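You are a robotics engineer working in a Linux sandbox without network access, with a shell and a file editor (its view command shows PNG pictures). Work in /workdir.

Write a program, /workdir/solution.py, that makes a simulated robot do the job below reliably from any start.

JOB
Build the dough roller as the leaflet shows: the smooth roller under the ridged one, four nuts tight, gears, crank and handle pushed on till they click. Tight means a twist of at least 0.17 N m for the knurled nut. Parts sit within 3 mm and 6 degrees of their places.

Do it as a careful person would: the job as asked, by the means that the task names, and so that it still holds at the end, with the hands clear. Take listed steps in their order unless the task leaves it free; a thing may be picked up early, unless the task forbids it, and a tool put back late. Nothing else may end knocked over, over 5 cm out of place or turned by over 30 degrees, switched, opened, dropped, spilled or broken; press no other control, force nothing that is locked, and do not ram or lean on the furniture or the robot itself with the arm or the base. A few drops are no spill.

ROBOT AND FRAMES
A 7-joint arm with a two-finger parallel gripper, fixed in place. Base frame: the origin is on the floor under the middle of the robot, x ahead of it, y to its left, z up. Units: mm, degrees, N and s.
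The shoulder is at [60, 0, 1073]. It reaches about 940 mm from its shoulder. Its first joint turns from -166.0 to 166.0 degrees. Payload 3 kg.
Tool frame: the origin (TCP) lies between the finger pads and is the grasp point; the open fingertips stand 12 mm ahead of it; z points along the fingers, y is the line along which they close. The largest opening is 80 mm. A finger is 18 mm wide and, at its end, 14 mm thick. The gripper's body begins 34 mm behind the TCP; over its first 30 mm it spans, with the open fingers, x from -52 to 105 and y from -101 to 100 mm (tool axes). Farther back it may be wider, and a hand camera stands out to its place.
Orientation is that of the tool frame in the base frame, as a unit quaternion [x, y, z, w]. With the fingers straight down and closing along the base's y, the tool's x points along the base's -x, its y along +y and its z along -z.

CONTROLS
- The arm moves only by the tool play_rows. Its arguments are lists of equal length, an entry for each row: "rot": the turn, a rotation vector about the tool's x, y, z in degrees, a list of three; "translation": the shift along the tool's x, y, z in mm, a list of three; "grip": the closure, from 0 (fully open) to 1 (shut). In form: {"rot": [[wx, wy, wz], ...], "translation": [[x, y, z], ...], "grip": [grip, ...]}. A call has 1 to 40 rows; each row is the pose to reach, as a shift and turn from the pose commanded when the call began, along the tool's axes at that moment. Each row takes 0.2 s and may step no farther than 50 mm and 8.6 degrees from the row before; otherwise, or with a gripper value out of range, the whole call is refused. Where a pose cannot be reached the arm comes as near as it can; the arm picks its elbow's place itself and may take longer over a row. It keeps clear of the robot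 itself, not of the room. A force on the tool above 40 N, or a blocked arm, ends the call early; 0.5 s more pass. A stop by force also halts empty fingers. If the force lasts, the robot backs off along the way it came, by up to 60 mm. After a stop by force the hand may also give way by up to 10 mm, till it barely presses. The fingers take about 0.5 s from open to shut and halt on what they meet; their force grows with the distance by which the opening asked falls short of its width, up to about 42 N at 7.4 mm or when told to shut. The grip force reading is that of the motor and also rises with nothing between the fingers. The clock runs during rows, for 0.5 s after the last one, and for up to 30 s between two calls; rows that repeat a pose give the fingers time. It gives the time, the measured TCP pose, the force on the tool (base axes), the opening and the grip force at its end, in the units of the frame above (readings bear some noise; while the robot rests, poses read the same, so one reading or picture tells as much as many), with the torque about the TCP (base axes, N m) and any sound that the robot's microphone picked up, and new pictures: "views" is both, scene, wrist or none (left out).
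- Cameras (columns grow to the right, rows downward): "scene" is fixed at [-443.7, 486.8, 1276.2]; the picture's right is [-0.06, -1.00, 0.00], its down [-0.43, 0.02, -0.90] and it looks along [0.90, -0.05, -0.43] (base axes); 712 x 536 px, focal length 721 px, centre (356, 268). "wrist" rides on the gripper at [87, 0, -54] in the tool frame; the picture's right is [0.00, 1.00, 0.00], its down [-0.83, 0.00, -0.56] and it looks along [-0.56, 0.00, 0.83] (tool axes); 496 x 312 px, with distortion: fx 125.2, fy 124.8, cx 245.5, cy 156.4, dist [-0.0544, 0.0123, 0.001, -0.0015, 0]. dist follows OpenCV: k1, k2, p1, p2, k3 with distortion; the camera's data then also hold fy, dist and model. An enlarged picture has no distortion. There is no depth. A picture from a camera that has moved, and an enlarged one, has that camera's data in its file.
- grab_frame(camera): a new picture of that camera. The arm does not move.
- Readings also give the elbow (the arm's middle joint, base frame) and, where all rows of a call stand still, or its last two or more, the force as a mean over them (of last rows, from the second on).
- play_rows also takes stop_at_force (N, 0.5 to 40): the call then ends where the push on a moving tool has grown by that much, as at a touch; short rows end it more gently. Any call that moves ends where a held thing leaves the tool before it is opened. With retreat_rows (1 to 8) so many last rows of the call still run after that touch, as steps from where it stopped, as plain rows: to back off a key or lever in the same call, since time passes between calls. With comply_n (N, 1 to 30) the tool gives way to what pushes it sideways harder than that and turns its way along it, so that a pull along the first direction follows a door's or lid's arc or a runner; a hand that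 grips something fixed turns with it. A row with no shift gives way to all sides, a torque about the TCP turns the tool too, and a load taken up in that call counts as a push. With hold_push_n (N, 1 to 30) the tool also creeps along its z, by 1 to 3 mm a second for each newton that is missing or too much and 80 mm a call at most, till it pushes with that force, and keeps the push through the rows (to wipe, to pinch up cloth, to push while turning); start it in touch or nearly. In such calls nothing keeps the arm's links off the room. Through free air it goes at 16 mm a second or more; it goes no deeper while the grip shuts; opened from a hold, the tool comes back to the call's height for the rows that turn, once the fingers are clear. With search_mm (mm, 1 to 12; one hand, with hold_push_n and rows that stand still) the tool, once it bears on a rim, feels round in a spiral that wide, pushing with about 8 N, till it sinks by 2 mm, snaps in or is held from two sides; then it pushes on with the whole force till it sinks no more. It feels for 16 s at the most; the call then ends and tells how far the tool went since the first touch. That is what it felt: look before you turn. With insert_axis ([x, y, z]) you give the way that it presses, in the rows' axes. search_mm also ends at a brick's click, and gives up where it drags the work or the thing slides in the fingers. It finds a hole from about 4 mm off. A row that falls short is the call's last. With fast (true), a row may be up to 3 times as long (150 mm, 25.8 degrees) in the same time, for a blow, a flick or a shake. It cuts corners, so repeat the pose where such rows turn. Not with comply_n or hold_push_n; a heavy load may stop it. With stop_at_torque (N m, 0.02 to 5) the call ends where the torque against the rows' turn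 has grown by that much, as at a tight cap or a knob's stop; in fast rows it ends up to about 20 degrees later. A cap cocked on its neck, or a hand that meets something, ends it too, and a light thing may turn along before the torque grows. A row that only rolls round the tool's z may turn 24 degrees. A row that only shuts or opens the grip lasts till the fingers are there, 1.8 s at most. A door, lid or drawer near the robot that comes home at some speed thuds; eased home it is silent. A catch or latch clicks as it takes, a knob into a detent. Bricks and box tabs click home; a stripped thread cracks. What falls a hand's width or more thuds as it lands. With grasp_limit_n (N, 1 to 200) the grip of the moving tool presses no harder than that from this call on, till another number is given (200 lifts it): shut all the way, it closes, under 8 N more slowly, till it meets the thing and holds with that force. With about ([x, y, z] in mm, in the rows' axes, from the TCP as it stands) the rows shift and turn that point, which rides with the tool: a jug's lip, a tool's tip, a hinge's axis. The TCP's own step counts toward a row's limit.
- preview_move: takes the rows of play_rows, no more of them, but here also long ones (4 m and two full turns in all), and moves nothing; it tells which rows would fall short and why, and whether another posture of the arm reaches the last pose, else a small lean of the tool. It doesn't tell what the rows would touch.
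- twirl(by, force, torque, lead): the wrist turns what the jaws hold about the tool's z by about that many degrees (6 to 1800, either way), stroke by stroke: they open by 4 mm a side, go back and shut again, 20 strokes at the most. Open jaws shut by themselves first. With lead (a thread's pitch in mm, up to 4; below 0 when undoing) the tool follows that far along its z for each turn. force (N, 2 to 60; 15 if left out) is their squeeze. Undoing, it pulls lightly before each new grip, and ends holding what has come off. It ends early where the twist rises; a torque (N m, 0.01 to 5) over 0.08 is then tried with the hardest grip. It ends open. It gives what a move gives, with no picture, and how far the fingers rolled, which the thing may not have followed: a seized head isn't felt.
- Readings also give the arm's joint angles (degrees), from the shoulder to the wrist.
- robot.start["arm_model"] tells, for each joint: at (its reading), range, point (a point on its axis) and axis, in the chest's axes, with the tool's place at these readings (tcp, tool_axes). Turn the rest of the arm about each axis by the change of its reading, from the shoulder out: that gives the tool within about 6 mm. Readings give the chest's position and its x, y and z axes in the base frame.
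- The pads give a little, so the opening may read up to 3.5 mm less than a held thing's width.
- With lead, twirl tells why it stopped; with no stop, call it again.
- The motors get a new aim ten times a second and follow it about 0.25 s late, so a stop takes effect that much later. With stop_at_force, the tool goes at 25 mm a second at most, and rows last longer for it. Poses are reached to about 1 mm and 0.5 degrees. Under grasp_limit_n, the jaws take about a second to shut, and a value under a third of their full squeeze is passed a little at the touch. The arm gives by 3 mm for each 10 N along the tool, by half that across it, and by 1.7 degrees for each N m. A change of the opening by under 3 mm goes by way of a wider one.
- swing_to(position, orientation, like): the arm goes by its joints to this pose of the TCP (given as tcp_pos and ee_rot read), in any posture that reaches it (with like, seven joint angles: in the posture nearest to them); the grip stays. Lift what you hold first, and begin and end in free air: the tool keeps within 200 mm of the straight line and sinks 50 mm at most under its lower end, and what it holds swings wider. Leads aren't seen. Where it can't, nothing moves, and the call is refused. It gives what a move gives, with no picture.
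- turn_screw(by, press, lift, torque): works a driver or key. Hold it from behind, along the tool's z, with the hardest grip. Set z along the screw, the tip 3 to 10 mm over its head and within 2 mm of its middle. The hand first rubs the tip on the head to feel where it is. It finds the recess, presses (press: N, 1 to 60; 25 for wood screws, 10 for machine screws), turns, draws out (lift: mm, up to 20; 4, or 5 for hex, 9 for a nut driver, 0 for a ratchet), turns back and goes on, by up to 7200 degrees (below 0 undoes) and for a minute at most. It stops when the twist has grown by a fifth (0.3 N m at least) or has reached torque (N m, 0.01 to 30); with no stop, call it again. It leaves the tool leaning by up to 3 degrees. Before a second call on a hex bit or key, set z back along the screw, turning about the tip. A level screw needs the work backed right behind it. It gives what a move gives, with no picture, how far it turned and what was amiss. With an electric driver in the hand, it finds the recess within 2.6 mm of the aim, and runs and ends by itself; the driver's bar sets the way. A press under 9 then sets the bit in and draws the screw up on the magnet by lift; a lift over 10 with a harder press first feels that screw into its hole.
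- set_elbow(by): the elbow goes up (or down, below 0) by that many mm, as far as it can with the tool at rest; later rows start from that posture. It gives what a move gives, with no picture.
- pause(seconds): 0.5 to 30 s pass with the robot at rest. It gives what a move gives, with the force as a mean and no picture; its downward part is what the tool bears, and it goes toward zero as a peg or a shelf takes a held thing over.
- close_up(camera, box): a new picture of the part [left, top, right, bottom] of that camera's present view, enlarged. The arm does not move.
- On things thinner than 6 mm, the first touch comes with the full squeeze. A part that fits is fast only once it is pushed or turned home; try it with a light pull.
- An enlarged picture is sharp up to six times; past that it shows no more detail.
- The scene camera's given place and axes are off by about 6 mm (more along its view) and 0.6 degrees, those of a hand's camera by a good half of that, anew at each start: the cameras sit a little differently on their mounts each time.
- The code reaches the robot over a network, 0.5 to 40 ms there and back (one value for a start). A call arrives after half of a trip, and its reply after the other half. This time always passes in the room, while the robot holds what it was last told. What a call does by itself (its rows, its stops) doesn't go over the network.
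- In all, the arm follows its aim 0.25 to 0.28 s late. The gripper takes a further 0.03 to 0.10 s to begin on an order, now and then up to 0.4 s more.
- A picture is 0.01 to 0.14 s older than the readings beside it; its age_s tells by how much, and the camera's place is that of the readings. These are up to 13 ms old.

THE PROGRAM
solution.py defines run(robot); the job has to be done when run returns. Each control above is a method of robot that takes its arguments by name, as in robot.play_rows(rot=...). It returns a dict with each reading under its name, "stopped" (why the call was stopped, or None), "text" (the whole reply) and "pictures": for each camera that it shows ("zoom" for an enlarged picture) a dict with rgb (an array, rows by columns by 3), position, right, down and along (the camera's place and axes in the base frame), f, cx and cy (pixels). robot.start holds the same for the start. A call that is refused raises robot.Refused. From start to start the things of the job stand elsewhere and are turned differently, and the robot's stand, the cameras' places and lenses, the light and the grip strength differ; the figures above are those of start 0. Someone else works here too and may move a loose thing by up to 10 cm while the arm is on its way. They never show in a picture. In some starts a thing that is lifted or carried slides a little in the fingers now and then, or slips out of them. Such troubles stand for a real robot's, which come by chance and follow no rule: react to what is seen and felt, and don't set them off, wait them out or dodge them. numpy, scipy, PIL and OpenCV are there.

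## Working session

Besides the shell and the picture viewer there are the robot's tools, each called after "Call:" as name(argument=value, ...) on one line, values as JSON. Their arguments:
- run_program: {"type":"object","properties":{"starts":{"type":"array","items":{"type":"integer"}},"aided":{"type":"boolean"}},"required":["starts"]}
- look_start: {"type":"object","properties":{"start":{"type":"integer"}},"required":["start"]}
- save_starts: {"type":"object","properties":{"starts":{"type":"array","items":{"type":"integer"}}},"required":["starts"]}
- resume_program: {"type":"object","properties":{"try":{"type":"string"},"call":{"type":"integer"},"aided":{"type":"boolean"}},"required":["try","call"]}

Start 0 reads:
time_s: 0.0
tcp_pos: [393.3, 152.9, 1076.5]
ee_rot: [0.0, 1.0, 0.0, 0.0]
wrist_force: [0.2, -1.1, 0.1]
moment: [-0.01, -0.03, 0.01]
grip_width: 80.0
grip_force: 0.1
joint angles: [22.7, -32.7, 1.7, 149.5, 1.0, 63.1, 23.7]
elbow: [-36.4, -35.5, 1384.5]
chest position: [0.1, -0.2, 1072.9]
chest axes: [[1.0, 0.0, 0.0], [0.0, 1.0, 0.0], [0.0, 0.0, 1.0]]
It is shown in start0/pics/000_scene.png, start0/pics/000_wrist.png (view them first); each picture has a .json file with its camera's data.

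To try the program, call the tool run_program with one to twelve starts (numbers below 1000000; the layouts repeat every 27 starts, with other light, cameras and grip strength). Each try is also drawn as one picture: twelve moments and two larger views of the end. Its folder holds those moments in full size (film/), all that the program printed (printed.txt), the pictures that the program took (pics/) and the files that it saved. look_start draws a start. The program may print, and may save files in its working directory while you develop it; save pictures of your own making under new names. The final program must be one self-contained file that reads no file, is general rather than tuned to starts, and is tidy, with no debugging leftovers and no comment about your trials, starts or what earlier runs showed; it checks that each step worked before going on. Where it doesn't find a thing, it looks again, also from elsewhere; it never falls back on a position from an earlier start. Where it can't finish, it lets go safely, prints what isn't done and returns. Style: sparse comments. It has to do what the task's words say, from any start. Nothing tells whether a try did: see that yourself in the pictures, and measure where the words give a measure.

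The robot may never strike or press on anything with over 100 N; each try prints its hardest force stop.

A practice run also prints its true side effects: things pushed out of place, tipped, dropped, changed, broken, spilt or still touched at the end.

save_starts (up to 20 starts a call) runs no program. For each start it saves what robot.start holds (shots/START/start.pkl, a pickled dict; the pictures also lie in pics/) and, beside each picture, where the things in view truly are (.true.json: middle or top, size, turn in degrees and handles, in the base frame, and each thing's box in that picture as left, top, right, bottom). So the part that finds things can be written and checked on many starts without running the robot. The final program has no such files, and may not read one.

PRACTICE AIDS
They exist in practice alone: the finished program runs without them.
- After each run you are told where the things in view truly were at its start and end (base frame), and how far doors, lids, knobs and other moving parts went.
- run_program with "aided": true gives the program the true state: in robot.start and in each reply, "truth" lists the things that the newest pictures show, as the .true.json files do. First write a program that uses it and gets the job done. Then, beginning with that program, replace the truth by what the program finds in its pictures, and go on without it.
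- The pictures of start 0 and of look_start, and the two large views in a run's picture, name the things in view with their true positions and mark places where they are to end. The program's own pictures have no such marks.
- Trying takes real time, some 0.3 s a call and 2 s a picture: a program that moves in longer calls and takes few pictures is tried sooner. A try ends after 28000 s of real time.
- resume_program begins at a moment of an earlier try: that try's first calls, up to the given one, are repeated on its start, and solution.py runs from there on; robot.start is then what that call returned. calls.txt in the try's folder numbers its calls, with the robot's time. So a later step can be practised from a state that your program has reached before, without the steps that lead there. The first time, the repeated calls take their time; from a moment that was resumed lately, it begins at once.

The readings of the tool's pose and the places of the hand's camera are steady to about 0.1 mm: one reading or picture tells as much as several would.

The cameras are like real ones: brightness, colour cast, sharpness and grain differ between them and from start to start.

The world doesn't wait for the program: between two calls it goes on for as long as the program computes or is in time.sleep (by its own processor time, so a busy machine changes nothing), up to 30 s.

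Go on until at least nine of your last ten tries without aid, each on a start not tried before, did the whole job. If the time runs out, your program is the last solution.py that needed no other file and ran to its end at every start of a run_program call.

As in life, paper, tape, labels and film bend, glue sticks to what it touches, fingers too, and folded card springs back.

```bash
cd /workdir; ls -laR . | head -50; cat start0/pics/*.json; nproc; free -g
```

```text
.:
total 16
drwxr-xr-x  4 agent agent 4096 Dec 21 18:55 .
drwxr-xr-x 22 root  root  4096 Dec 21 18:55 ..
drwxr-xr-x  2 agent agent 4096 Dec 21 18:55 pics
drwxr-xr-x  3 agent agent 4096 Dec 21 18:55 start0

./pics:
total 8
drwxr-xr-x 2 agent agent 4096 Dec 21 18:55 .
drwxr-xr-x 4 agent agent 4096 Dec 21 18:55 ..

./start0:
total 12
drwxr-xr-x 3 agent agent 4096 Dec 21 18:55 .
drwxr-xr-x 4 agent agent 4096 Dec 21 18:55 ..
drwxr-xr-x 2 agent agent 4096 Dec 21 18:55 pics

./start0/pics:
total 728
drwxr-xr-x 2 agent agent   4096 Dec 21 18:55 .
drwxr-xr-x 3 agent agent   4096 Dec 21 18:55 ..
-rw-r--r-- 1 agent agent    198 Jan  1  1970 000_scene.json
-rw-r--r-- 1 agent agent 506437 Jan  1  1970 000_scene.png
-rw-r--r-- 1 agent agent    273 Jan  1  1970 000_wrist.json
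-rw-r--r-- 1 agent agent 217942 Jan  1  1970 000_wrist.png
{"position": [-443.7, 486.8, 1276.2], "right": [-0.0559, -0.9984, 0.0], "down": [-0.4257, 0.0238, -0.9045], "along": [0.9031, -0.0505, -0.4264], "f": 720.6, "cx": 356.0, "cy": 268.0, "age_s": 0.092}{"position": [307.1, 152.9, 1128.9], "right": [0.0013, 1.0, -0.0012], "down": [0.8277, -0.0003, 0.5611], "along": [0.5611, -0.0017, -0.8277], "f": 125.2, "cx": 245.5, "cy": 156.4, "fy": 124.8, "dist": [-0.0544, 0.0123, 0.001, -0.0015, 0], "model": "radial", "age_s": 0.101}2
               total        used        free      shared  buff/cache   available
Mem:               3           0           3           0           0           3
Swap:              0           0           0
```

View /workdir/start0/pics/000_scene.png

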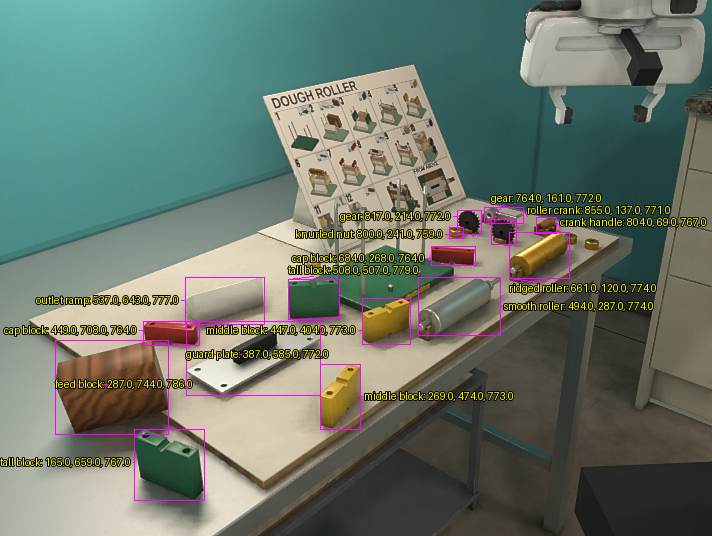

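View /workdir/start0/pics/000_wrist.png

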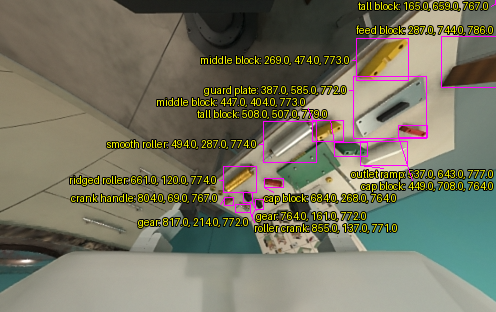

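Call:
save_starts(starts=[0,1,2,3,4,5,6,7,8,9,10,11,12,13,14,15,16,17,18,19])

```text
shots/0: start.pkl, pics/000_scene.true.json, pics/000_wrist.true.json
shots/1: start.pkl, pics/000_scene.true.json, pics/000_wrist.true.json
shots/2: start.pkl, pics/000_scene.true.json, pics/000_wrist.true.json
shots/3: start.pkl, pics/000_scene.true.json, pics/000_wrist.true.json
shots/4: start.pkl, pics/000_scene.true.json, pics/000_wrist.true.json
shots/5: start.pkl, pics/000_scene.true.json, pics/000_wrist.true.json
shots/6: start.pkl, pics/000_scene.true.json, pics/000_wrist.true.json
shots/7: start.pkl, pics/000_scene.true.json, pics/000_wrist.true.json
shots/8: start.pkl, pics/000_scene.true.json, pics/000_wrist.true.json
shots/9: start.pkl, pics/000_scene.true.json, pics/000_wrist.true.json
shots/10: start.pkl, pics/000_scene.true.json, pics/000_wrist.true.json
shots/11: start.pkl, pics/000_scene.true.json, pics/000_wrist.true.json
shots/12: start.pkl, pics/000_scene.true.json, pics/000_wrist.true.json
shots/13: start.pkl, pics/000_scene.true.json, pics/000_wrist.true.json
shots/14: start.pkl, pics/000_scene.true.json, pics/000_wrist.true.json
shots/15: start.pkl, pics/000_scene.true.json, pics/000_wrist.true.json
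shots/16: start.pkl, pics/000_scene.true.json, pics/000_wrist.true.json
shots/17: start.pkl, pics/000_scene.true.json, pics/000_wrist.true.json
shots/18: start.pkl, pics/000_scene.true.json, pics/000_wrist.true.json
shots/19: start.pkl, pics/000_scene.true.json, pics/000_wrist.true.json
```

```bash
cd /workdir; cat > solution.py <<'E'
def run(robot):
    print({k:v for k,v in robot.start.items() if k!='pictures'})
    r=robot.close_up(camera='scene', box=[255,55,475,235])
    print(r['text'])
    for b in ([270,90,370,165],[350,70,450,145],[285,140,385,215],[365,125,465,200],[290,180,390,255],[370,160,470,235],[320,170,470,310],[440,190,620,300]):
        r=robot.close_up(camera='scene', box=b)
E
python3 -c "import cv2,scipy,numpy;print(cv2.__version__,scipy.__version__,numpy.__version__)"; python3 --version; pip list 2>/dev/null; which gcc g++ cc
```

```text
4.12.0 1.16.1 2.3.5
Python 3.13.15which: no gcc in (/usr/local/sbin:/usr/local/bin:/usr/sbin:/usr/bin:/sbin:/bin)
which: no g++ in (/usr/local/sbin:/usr/local/bin:/usr/sbin:/usr/bin:/sbin:/bin)
which: no cc in (/usr/local/sbin:/usr/local/bin:/usr/sbin:/usr/bin:/sbin:/bin)
```

Call:
run_program(starts=[0])

```text
start 0: the program ran to its end; ended at 0 s after 9 calls; force stops 0; side effects: none; picture: runs/002_start0/film.png
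truly, at the start (base frame, mm): feed block middle [287.0, 744.0, 786.0], turned 102.0 degrees; outlet ramp middle [537.0, 643.0, 777.0], turned 120.0 degrees; tall block middle [165.0, 659.0, 767.0], turned 150.0 degrees; tall block middle [508.0, 507.0, 779.0], turned 2.0 degrees; middle block middle [269.0, 474.0, 773.0], turned -119.0 degrees; middle block middle [447.0, 404.0, 773.0], turned -146.0 degrees; cap block middle [449.0, 708.0, 764.0], turned -13.0 degrees; cap block middle [684.0, 268.0, 764.0], turned -15.0 degrees; smooth roller middle [494.0, 287.0, 774.0], turned -135.0 degrees; ridged roller middle [661.0, 120.0, 774.0], turned -135.0 degrees; guard plate middle [387.0, 585.0, 772.0], turned -45.0 degrees; gear middle [764.0, 161.0, 772.0], turned -135.0 degrees; gear middle [817.0, 214.0, 772.0], turned -135.0 degrees; roller crank middle [855.0, 137.0, 771.0], turned -135.0 degrees; crank handle middle [804.0, 69.0, 767.0], turned -135.0 degrees; knurled nut middle [800.0, 241.0, 759.0], turned -139.0 degrees
truly, at the end (base frame, mm): feed block middle [287.0, 744.0, 786.0], turned 102.0 degrees; outlet ramp middle [537.0, 643.0, 777.0], turned 120.0 degrees; tall block middle [165.0, 659.0, 767.0], turned 150.0 degrees; tall block middle [508.0, 507.0, 779.0], turned 2.0 degrees; middle block middle [269.0, 474.0, 773.0], turned -119.0 degrees; middle block middle [447.0, 404.0, 773.0], turned -146.0 degrees; cap block middle [449.0, 708.0, 764.0], turned -13.0 degrees; cap block middle [684.0, 268.0, 764.0], turned -15.0 degrees; smooth roller middle [494.0, 287.0, 774.0], turned -135.0 degrees; ridged roller middle [661.0, 120.0, 774.0], turned -135.0 degrees; guard plate middle [387.0, 585.0, 772.0], turned -45.0 degrees; gear middle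 [764.0, 161.0, 772.0], turned -135.0 degrees; gear middle [817.0, 214.0, 772.0], turned -135.0 degrees; roller crank middle [855.0, 137.0, 771.0], turned -135.0 degrees; crank handle middle [804.0, 69.0, 767.0], turned -135.0 degrees; knurled nut middle [800.0, 241.0, 759.0], turned -139.0 degrees
{'stopped': None, 'text': 'time_s: 0.0\ntcp_pos: [393.3, 152.9, 1076.5]\nee_rot: [0.0, 1.0, 0.0, 0.0]\nwrist_force: [0.2, -1.1, 0.1]\nmoment: [-0.01, -0.03, 0.01]\ngrip_width: 80.0\ngrip_force: 0.1\njoint angles: [22.7, -32.7, 1.7, 149.5, 1.0, 63.1, 23.7]\nelbow: [-36.4, -35.5, 1384.5]\nchest position: [0.1, -0.2, 1072.9]\nchest axes: [[1.0, 0.0, 0.0], [0.0, 1.0, 0.0], [0.0, 0.0, 1.0]]', 'time_s': 0.0, 'tcp_pos': [393.3, 152.9, 1076.5], 'ee_rot': [0.0, 1.0, 0.0, 0.0], 'wrist_force': [0.2, -1.1, 0.1], 'moment': [-0.01, -0.03, 0.01], 'grip_width': 80.0, 'grip_force': 0.1, 'joint angles': [22.7, -32.7, 1.7, 149.5, 1.0, 63.1, 23.7], 'elbow': [-36.4, -35.5, 1384.5], 'chest position': [0.1, -0.2, 1072.9], 'chest axes': [[1.0, 0.0, 0.0], [0.0, 1.0, 0.0], [0.0, 0.0, 1.0]], 'arm_model': {'at': [22.75, -32.68, 1.71, 149.53, 1.04, 63.14, 23.73], 'range': [[-164.0, 164.0], [-99.0, 99.0], [-164.0, 164.0], [6.0, 174.0], [-164.0, 164.0], [-33.0, 179.0], [-209.0, 119.0]], 'point': [[60.0, 0.0, 0.0], [60.0, 0.0, 0.0], [-97.4, -66.0, 266.0], [-34.3, -36.9, 310.5], [312.8, 117.3, 210.6], [312.8, 117.3, 210.6], [393.4, 152.7, 103.6]], 'axis': [[0.0, 0.0, 1.0], [-0.3867, 0.9222, 0.0], [-0.498, -0.2088, 0.8417], [-0.4097, 0.9121, -0.0162], [0.8167, 0.3589, -0.4518], [-0.4023, 0.9155, 0.0], [-0.0001, 0.0, -1.0]], 'slides': [False, False, False, False, False, False, False], 'tcp': [393.4, 152.7, 3.6], 'tool_axes': [[-1.0, 0.0002, 0.0001], [0.0002, 1.0, 0.0], [-0.0001, 0.0, -1.0]]}}
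2.98 times; it has an f, cx and cy of its own
```

```bash
cd /workdir; cat shots/0/pics/000_scene.true.json; echo; ls -R shots/0; python3 -c "
import pickle
d=pickle.load(open('shots/0/start.pkl','rb'))
for k,v in d.items():
    if k!='pictures': print(k,v)
for k,v in d['pictures'].items():
    print(k,{a:b for a,b in v.items() if a!='rgb'})
"
```

```text
{"time_s": 0.0, "things": [{"name": "feed block", "centre": [287.0, 744.0, 786.0], "size": [110.0, 44.0, 76.0], "yaw": 102.0, "tilt": 8, "foot_top_z": [740.0, 831.0], "box": [55, 340, 168, 434]}, {"name": "outlet ramp", "centre": [537.0, 643.0, 777.0], "size": [110.0, 44.0, 50.0], "yaw": 120.0, "tilt": 0, "foot_top_z": [752.0, 802.0], "box": [185, 277, 264, 324]}, {"name": "tall block", "centre": [165.0, 659.0, 767.0], "size": [16.0, 74.0, 55.0], "yaw": 150.0, "tilt": 0, "foot_top_z": [740.0, 795.0], "box": [134, 429, 204, 500]}, {"name": "tall block", "centre": [508.0, 507.0, 779.0], "size": [16.0, 74.0, 55.0], "yaw": 2.0, "tilt": 0, "foot_top_z": [752.0, 807.0], "box": [288, 279, 339, 319]}, {"name": "middle block", "centre": [269.0, 474.0, 773.0], "size": [16.0, 74.0, 42.0], "yaw": -119.0, "tilt": 0, "foot_top_z": [752.0, 794.0], "box": [320, 364, 360, 429]}, {"name": "middle block", "centre": [447.0, 404.0, 773.0], "size": [16.0, 74.0, 42.0], "yaw": -146.0, "tilt": 0, "foot_top_z": [752.0, 794.0], "box": [362, 298, 410, 344]}, {"name": "cap block", "centre": [449.0, 708.0, 764.0], "size": [16.0, 74.0, 24.0], "yaw": -13.0, "tilt": 0, "foot_top_z": [752.0, 776.0], "box": [143, 321, 199, 345]}, {"name": "cap block", "centre": [684.0, 268.0, 764.0], "size": [16.0, 74.0, 24.0], "yaw": -15.0, "tilt": 0, "foot_top_z": [752.0, 776.0], "box": [431, 246, 475, 265]}, {"name": "smooth roller", "centre": [494.0, 287.0, 774.0],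 "size": [40.0, 40.0, 204.0], "yaw": -135.0, "tilt": 90, "foot_top_z": [752.0, 796.0], "box": [418, 277, 500, 335]}, {"name": "ridged roller", "centre": [661.0, 120.0, 774.0], "size": [39.0, 39.0, 186.0], "yaw": -135.0, "tilt": 90, "foot_top_z": [752.0, 796.0], "box": [509, 232, 569, 278]}, {"name": "guard plate", "centre": [387.0, 585.0, 772.0], "size": [172.0, 74.0, 26.0], "yaw": -45.0, "tilt": 0, "foot_top_z": [759.0, 785.0], "box": [186, 321, 320, 395]}, {"name": "gear", "centre": [764.0, 161.0, 772.0], "size": [41.0, 41.0, 12.0], "yaw": -135.0, "tilt": 90, "foot_top_z": [750.0, 795.0], "box": [491, 219, 516, 244]}, {"name": "gear", "centre": [817.0, 214.0, 772.0], "size": [41.0, 41.0, 12.0], "yaw": -135.0, "tilt": 90, "foot_top_z": [750.0, 795.0], "box": [457, 210, 481, 234]}, {"name": "roller crank", "centre": [855.0, 137.0, 771.0], "size": [64.0, 22.0, 45.0], "yaw": -135.0, "tilt": 90, "foot_top_z": [760.0, 782.0], "box": [484, 207, 523, 223]}, {"name": "crank handle", "centre": [804.0, 69.0, 767.0], "size": [19.0, 19.0, 45.0], "yaw": -135.0, "tilt": 90, "foot_top_z": [757.0, 777.0], "box": [536, 217, 556, 233]}, {"name": "knurled nut", "centre": [800.0, 241.0, 759.0], "size": [24.0, 24.0, 14.0], "yaw": -139.0, "tilt": 0, "foot_top_z": [752.0, 766.0], "box": [449, 227, 463, 238]}]}
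shots/0:
pics
start.pkl

shots/0/pics:
000_scene.json
000_scene.png
000_scene.true.json
000_wrist.json
000_wrist.png
000_wrist.true.json
stopped None
text time_s: 0.0
tcp_pos: [393.3, 152.9, 1076.5]
ee_rot: [0.0, 1.0, 0.0, 0.0]
wrist_force: [0.2, -1.1, 0.1]
moment: [-0.01, -0.03, 0.01]
grip_width: 80.0
grip_force: 0.1
joint angles: [22.7, -32.7, 1.7, 149.5, 1.0, 63.1, 23.7]
elbow: [-36.4, -35.5, 1384.5]
chest position: [0.1, -0.2, 1072.9]
chest axes: [[1.0, 0.0, 0.0], [0.0, 1.0, 0.0], [0.0, 0.0, 1.0]]
time_s 0.0
tcp_pos [393.3, 152.9, 1076.5]
ee_rot [0.0, 1.0, 0.0, 0.0]
wrist_force [0.2, -1.1, 0.1]
moment [-0.01, -0.03, 0.01]
grip_width 80.0
grip_force 0.1
joint angles [22.7, -32.7, 1.7, 149.5, 1.0, 63.1, 23.7]
elbow [-36.4, -35.5, 1384.5]
chest position [0.1, -0.2, 1072.9]
chest axes [[1.0, 0.0, 0.0], [0.0, 1.0, 0.0], [0.0, 0.0, 1.0]]
arm_model {'at': [22.75, -32.68, 1.71, 149.53, 1.04, 63.14, 23.73], 'range': [[-164.0, 164.0], [-99.0, 99.0], [-164.0, 164.0], [6.0, 174.0], [-164.0, 164.0], [-33.0, 179.0], [-209.0, 119.0]], 'point': [[60.0, 0.0, 0.0], [60.0, 0.0, 0.0], [-97.4, -66.0, 266.0], [-34.3, -36.9, 310.5], [312.8, 117.3, 210.6], [312.8, 117.3, 210.6], [393.4, 152.7, 103.6]], 'axis': [[0.0, 0.0, 1.0], [-0.3867, 0.9222, 0.0], [-0.498, -0.2088, 0.8417], [-0.4097, 0.9121, -0.0162], [0.8167, 0.3589, -0.4518], [-0.4023, 0.9155, 0.0], [-0.0001, 0.0, -1.0]], 'slides': [False, False, False, False, False, False, False], 'tcp': [393.4, 152.7, 3.6], 'tool_axes': [[-1.0, 0.0002, 0.0001], [0.0002, 1.0, 0.0], [-0.0001, 0.0, -1.0]]}
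scene {'position': array([-443.7,  486.8, 1276.2]), 'right': array([-0.0559, -0.9984,  0.    ]), 'down': array([-0.4257,  0.0238, -0.9045]), 'along': array([ 0.9031, -0.0505, -0.4264]), 'f': 720.6, 'cx': 356.0, 'cy': 268.0, 'age_s': 0.092}
wrist {'position': array([ 307.1,  152.9, 1128.9]), 'right': array([ 0.0013,  1.    , -0.0012]), 'down': array([ 8.277e-01, -3.000e-04,  5.611e-01]), 'along': array([ 0.5611, -0.0017, -0.8277]), 'f': 125.2, 'cx': 245.5, 'cy': 156.4, 'fy': 124.8, 'dist': array([-0.0544,  0.0123,  0.001 , -0.0015,  0.    ]), 'model': 'radial', 'age_s': 0.101}
```

```bash
cd /workdir; ls -R runs/002_start0 | head -60; cat runs/002_start0/calls.txt; cat runs/002_start0/pics/001*.json; python3 -c "
from PIL import Image; import glob
for f in sorted(glob.glob('runs/002_start0/pics/*.png')): print(f, Image.open(f).size)"
```

```text
runs/002_start0:
calls.txt
film
film.png
pics
printed.txt
solution.py

runs/002_start0/film:
00_0s.png
01_0s.png
02_0s.png
03_0s.png
04_0s.png
05_0s.png
06_0s.png
07_0s.png
08_0s.png
09_0s.png
10_0s.png
11_0s.png

runs/002_start0/pics:
000_scene.json
000_scene.png
000_wrist.json
000_wrist.png
001_zoom.json
001_zoom.png
002_zoom.json
002_zoom.png
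003_zoom.json
003_zoom.png
004_zoom.json
004_zoom.png
005_zoom.json
005_zoom.png
006_zoom.json
006_zoom.png
007_zoom.json
007_zoom.png
008_zoom.json
008_zoom.png
009_zoom.json
009_zoom.png
1 0.0 s close_up
2 0.1 s close_up
3 0.1 s close_up
4 0.1 s close_up
5 0.1 s close_up
6 0.1 s close_up
7 0.2 s close_up
8 0.2 s close_up
9 0.2 s close_up
{"position": [-443.7, 486.8, 1276.2], "right": [-0.0559, -0.9984, 0.0], "down": [-0.4257, 0.0238, -0.9045], "along": [0.9031, -0.0505, -0.4264], "f": 2145.7, "cx": 329.2, "cy": 634.3, "age_s": 0.099}runs/002_start0/pics/000_scene.png (712, 536)
runs/002_start0/pics/000_wrist.png (496, 312)
runs/002_start0/pics/001_zoom.png (712, 536)
runs/002_start0/pics/002_zoom.png (712, 536)
runs/002_start0/pics/003_zoom.png (712, 536)
runs/002_start0/pics/004_zoom.png (712, 536)
runs/002_start0/pics/005_zoom.png (712, 536)
runs/002_start0/pics/006_zoom.png (712, 536)
runs/002_start0/pics/007_zoom.png (712, 536)
runs/002_start0/pics/008_zoom.png (712, 536)
runs/002_start0/pics/009_zoom.png (712, 536)
```

View /workdir/runs/002_start0/pics/001_zoom.png

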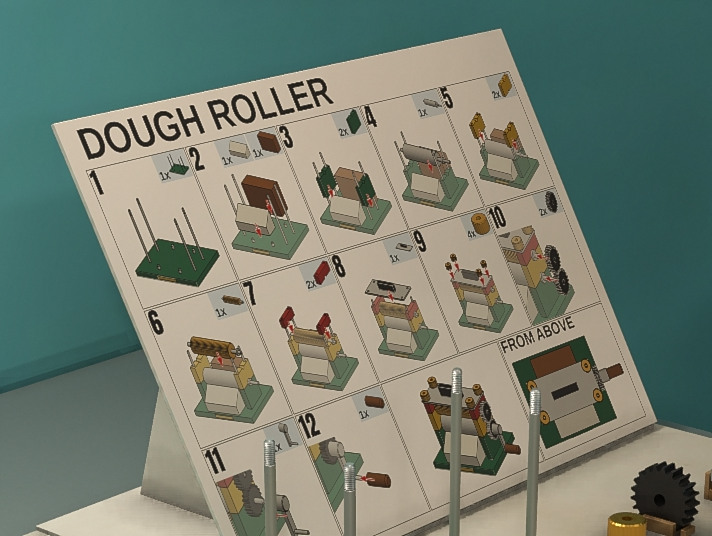

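View /workdir/runs/002_start0/pics/002_zoom.png

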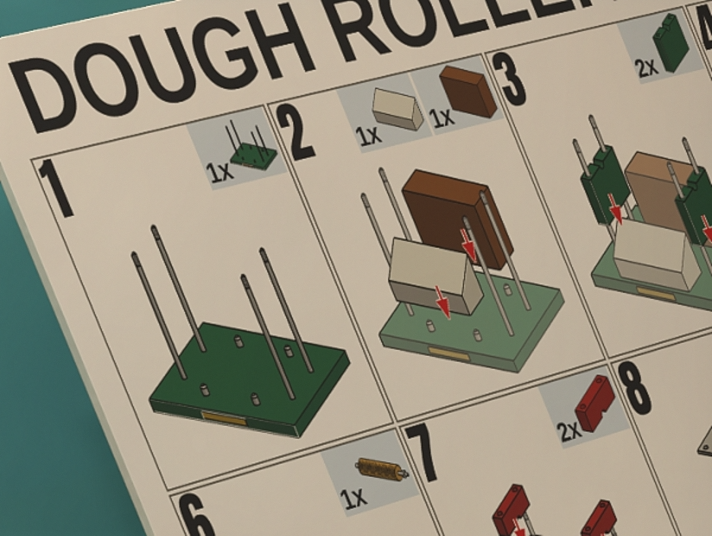

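View /workdir/runs/002_start0/pics/003_zoom.png

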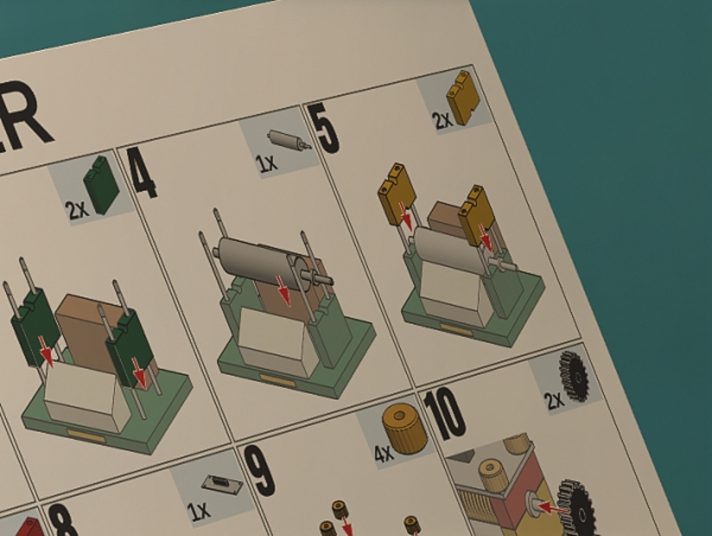

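View /workdir/runs/002_start0/pics/004_zoom.png

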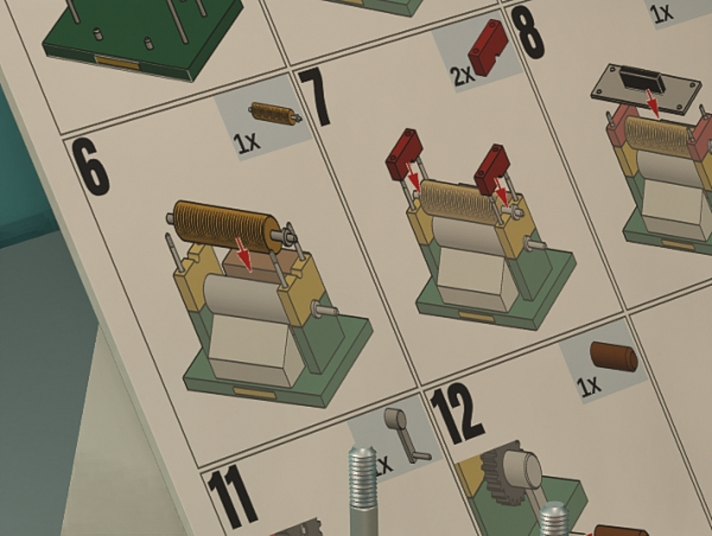

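View /workdir/runs/002_start0/pics/005_zoom.png

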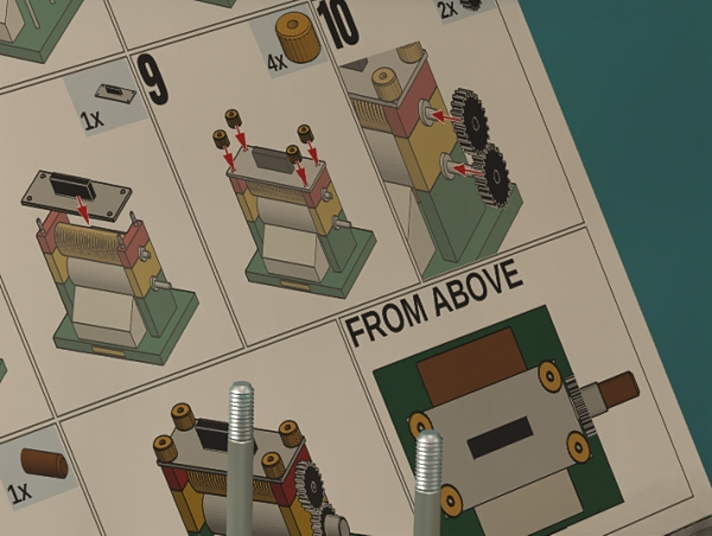

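View /workdir/runs/002_start0/pics/006_zoom.png

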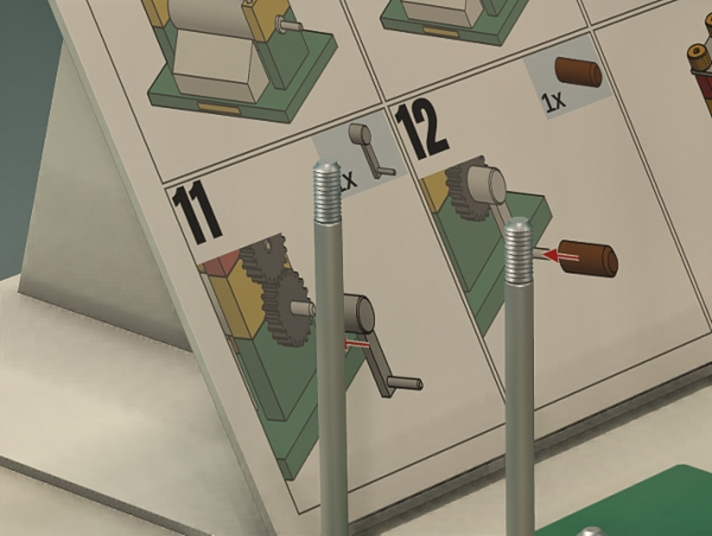

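View /workdir/runs/002_start0/pics/007_zoom.png

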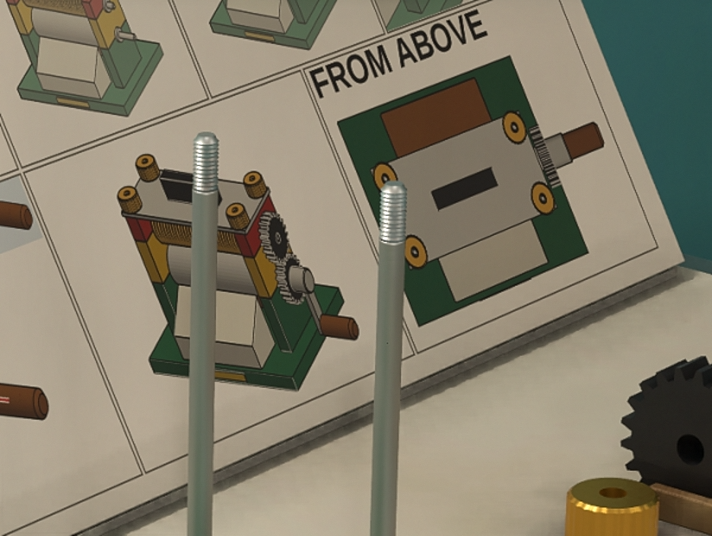

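View /workdir/runs/002_start0/pics/008_zoom.png

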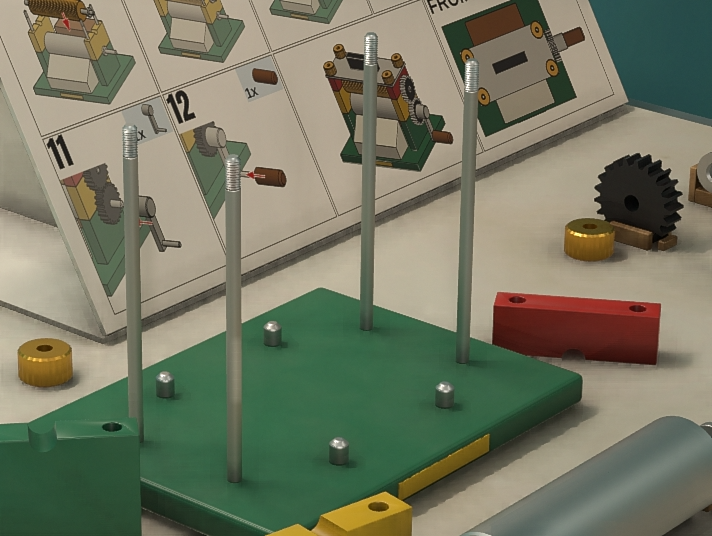

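View /workdir/runs/002_start0/pics/009_zoom.png

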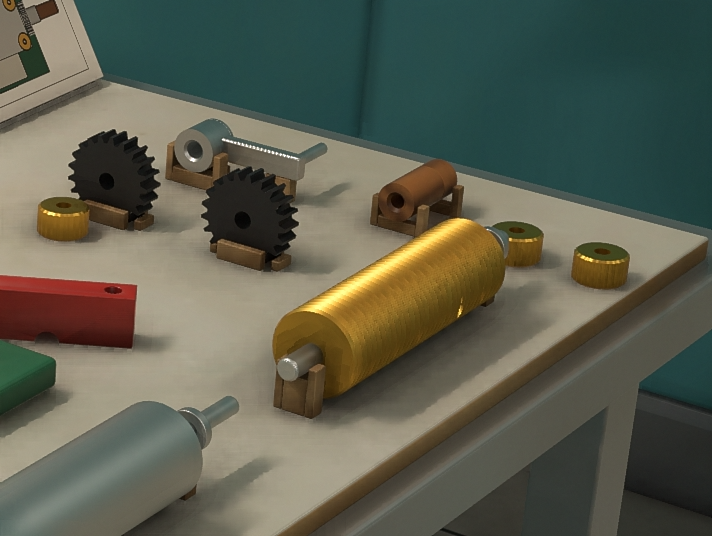

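View /workdir/runs/002_start0/film.png

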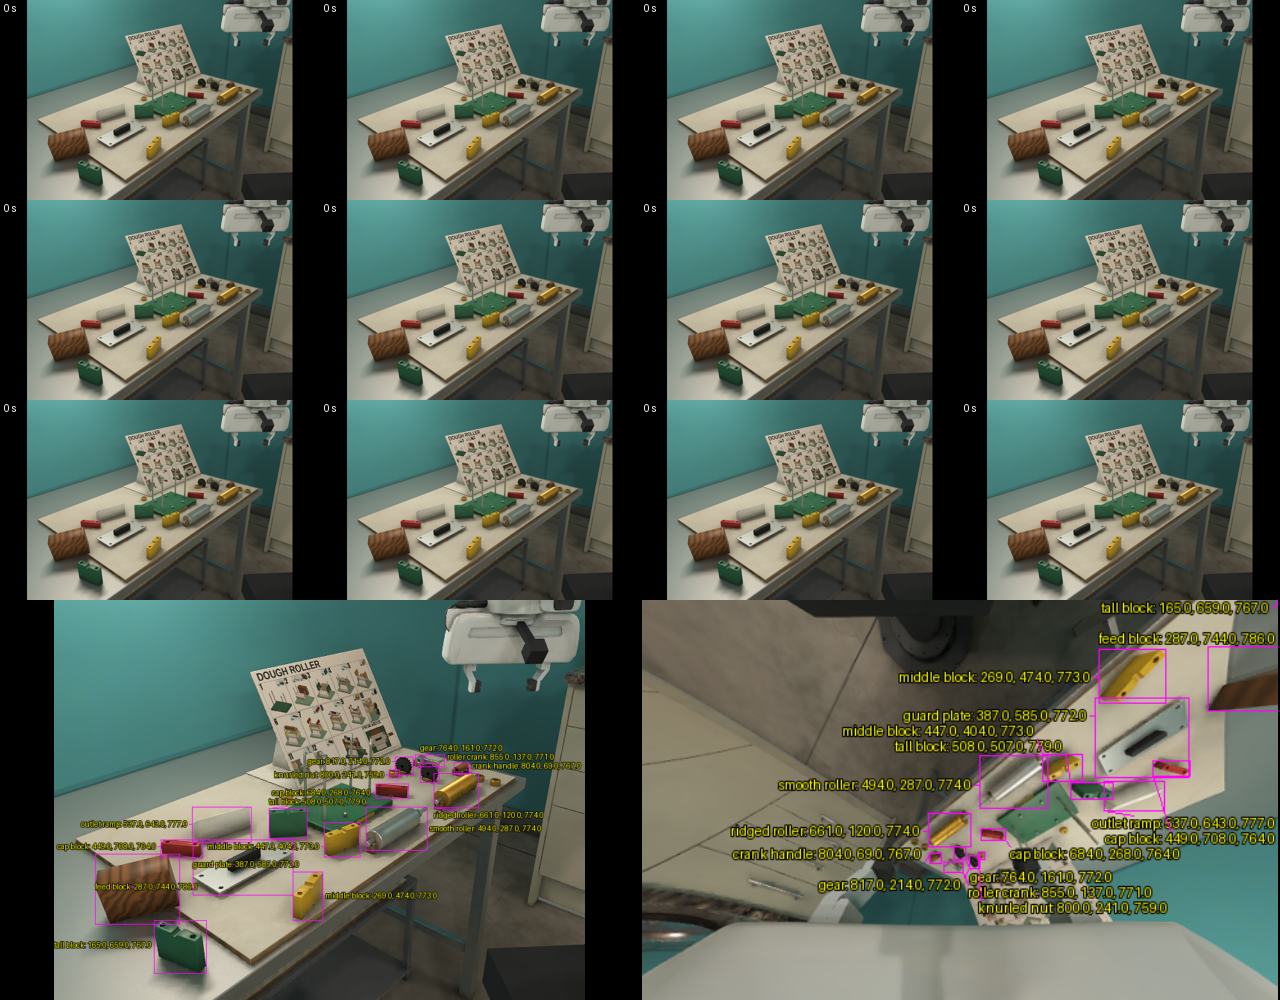

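```bash
cd /workdir; python3 -c "
import pickle,numpy as np,cv2,json
ims=[]
for s in range(20):
    d=pickle.load(open(f'shots/{s}/start.pkl','rb'))
    im=d['pictures']['scene']['rgb'][...,::-1].copy()
    cv2.putText(im,str(s),(10,30),0,1,(0,255,255),2)
    ims.append(im)
    c=d['pictures']['scene']
    print(s,d['tcp_pos'],d['ee_rot'],c['position'],c['along'],c['f'],d['chest position'],d['pictures']['wrist']['f'],d['pictures']['wrist']['cx'],d['pictures']['wrist']['cy'])
for k in range(2):
    g=np.vstack([np.hstack(ims[1+k*9+r*3:1+k*9+r*3+3]) for r in range(3)])
    cv2.imwrite(f'pics/m{k}.jpg',cv2.resize(g,None,fx=.85,fy=.85,interpolation=cv2.INTER_AREA))
"
```

```text
0 [393.3, 152.9, 1076.5] [0.0, 1.0, 0.0, 0.0] [-443.7  486.8 1276.2] [ 0.9031 -0.0505 -0.4264] 720.6 [0.1, -0.2, 1072.9] 125.2 245.5 156.4
1 [358.9, 159.1, 1092.4] [0.0, 1.0, 0.0, 0.0] [ 662.4 -574.6 1129.9] [-0.0911  0.9452 -0.3136] 600.4 [-0.1, 0.0, 1073.1] 125.2 245.5 156.4
2 [142.9, 491.1, 1060.1] [-0.001, 1.0, 0.0, 0.0] [-523.9  508.3 1109.3] [ 0.9428 -0.2008 -0.2663] 700.7 [-0.1, -0.1, 1073.0] 125.2 245.5 156.4
3 [423.8, 236.3, 1072.1] [0.0, 1.0, 0.0, 0.0] [ 633.8 -527.3 1119.5] [-0.1861  0.9345 -0.3034] 627.7 [0.1, 0.0, 1073.1] 125.2 245.5 156.4
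4 [115.6, 376.9, 1030.8] [-0.001, 1.0, 0.0, 0.0] [ 609.2 -621.  1186.9] [-0.0923  0.937  -0.3368] 589.8 [0.1, 0.0, 1073.0] 125.2 245.5 156.4
5 [400.9, 87.5, 1104.5] [0.0, 1.0, 0.0, 0.0] [  -60.5 -1234.8  1286.4] [ 0.5121  0.799  -0.315 ] 736.3 [-0.1, -0.1, 1073.0] 125.2 245.5 156.4
6 [431.2, -107.3, 1048.0] [0.0, 1.0, 0.0, 0.0] [-336.4  630.5 1257.4] [ 0.8493 -0.3032 -0.4321] 633.5 [-0.1, 0.2, 1072.9] 125.2 245.5 156.4
7 [379.6, 411.5, 1018.8] [0.0, 1.0, 0.0, 0.0] [ 531.8 -646.8 1299.3] [-0.0148  0.9138 -0.4058] 706.3 [-0.2, 0.0, 1073.1] 125.2 245.5 156.4
8 [467.8, -123.1, 1000.4] [0.0, 1.0, 0.0, 0.0] [   3.7 -934.5 1143.1] [ 0.5485  0.7772 -0.3085] 620.6 [0.1, 0.0, 1073.1] 125.2 245.5 156.4
9 [141.8, 374.4, 1058.2] [0.0, 1.0, 0.0, 0.0] [ 538.9 -992.2 1341.2] [-0.0019  0.9305 -0.3664] 736.3 [0.1, -0.0, 1072.9] 125.2 245.5 156.4
10 [370.4, 313.2, 1062.6] [0.0, 1.0, 0.0, 0.0] [-374.7  676.1 1145.4] [ 0.8532 -0.4003 -0.3344] 736.3 [0.1, 0.1, 1072.9] 125.2 245.5 156.4
11 [424.5, 325.8, 1083.9] [0.0, 1.0, 0.0, 0.0] [ 526.8 -612.3 1245.9] [-0.0896  0.9153 -0.3927] 610.0 [0.1, 0.0, 1073.1] 125.2 245.5 156.4
12 [419.0, 244.8, 1021.1] [0.0, 1.0, 0.0, 0.0] [1045.4 -403.3 1186.3] [-0.484   0.7762 -0.404 ] 615.5 [0.1, 0.1, 1073.0] 125.2 245.5 156.4
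13 [328.0, 414.7, 1018.6] [-0.001, 1.0, 0.0, 0.0] [ 590.3 -898.1 1465.3] [-0.1008  0.8901 -0.4444] 736.3 [-0.1, -0.0, 1072.9] 125.2 245.5 156.4
14 [306.8, 373.5, 1099.1] [-0.001, 1.0, 0.0, 0.0] [-617.5  335.3 1214.2] [ 0.9266  0.152  -0.344 ] 682.6 [0.1, 0.1, 1073.0] 125.2 245.5 156.4
15 [435.1, 132.3, 1087.0] [0.0, 1.0, 0.0, 0.0] [-515.9  512.5 1131.3] [ 0.9347 -0.1867 -0.3023] 661.3 [0.1, 0.2, 1073.1] 125.2 245.5 156.4
16 [342.6, -256.8, 1065.2] [0.0, 1.0, 0.0, 0.0] [-258.2  989.  1297.2] [ 0.6077 -0.7196 -0.3361] 736.3 [0.0, -0.0, 1072.9] 125.2 245.5 156.4
17 [373.6, 416.8, 1067.2] [0.0, 1.0, 0.0, 0.0] [-495.2  537.3 1223.2] [ 0.8934 -0.0667 -0.4443] 651.1 [0.1, -0.0, 1073.1] 125.2 245.5 156.4
18 [359.4, 325.9, 1070.6] [0.0, 1.0, 0.0, 0.0] [-485.4  514.7 1093.8] [ 0.9583 -0.1049 -0.2659] 661.8 [0.2, -0.3, 1073.1] 125.2 245.5 156.4
19 [76.6, 471.9, 1018.2] [0.0, 1.0, 0.0, 0.0] [ 965.6 -348.8 1322.6] [-0.4924  0.7105 -0.5027] 598.6 [-0.0, 0.0, 1072.9] 125.2 245.5 156.4
```

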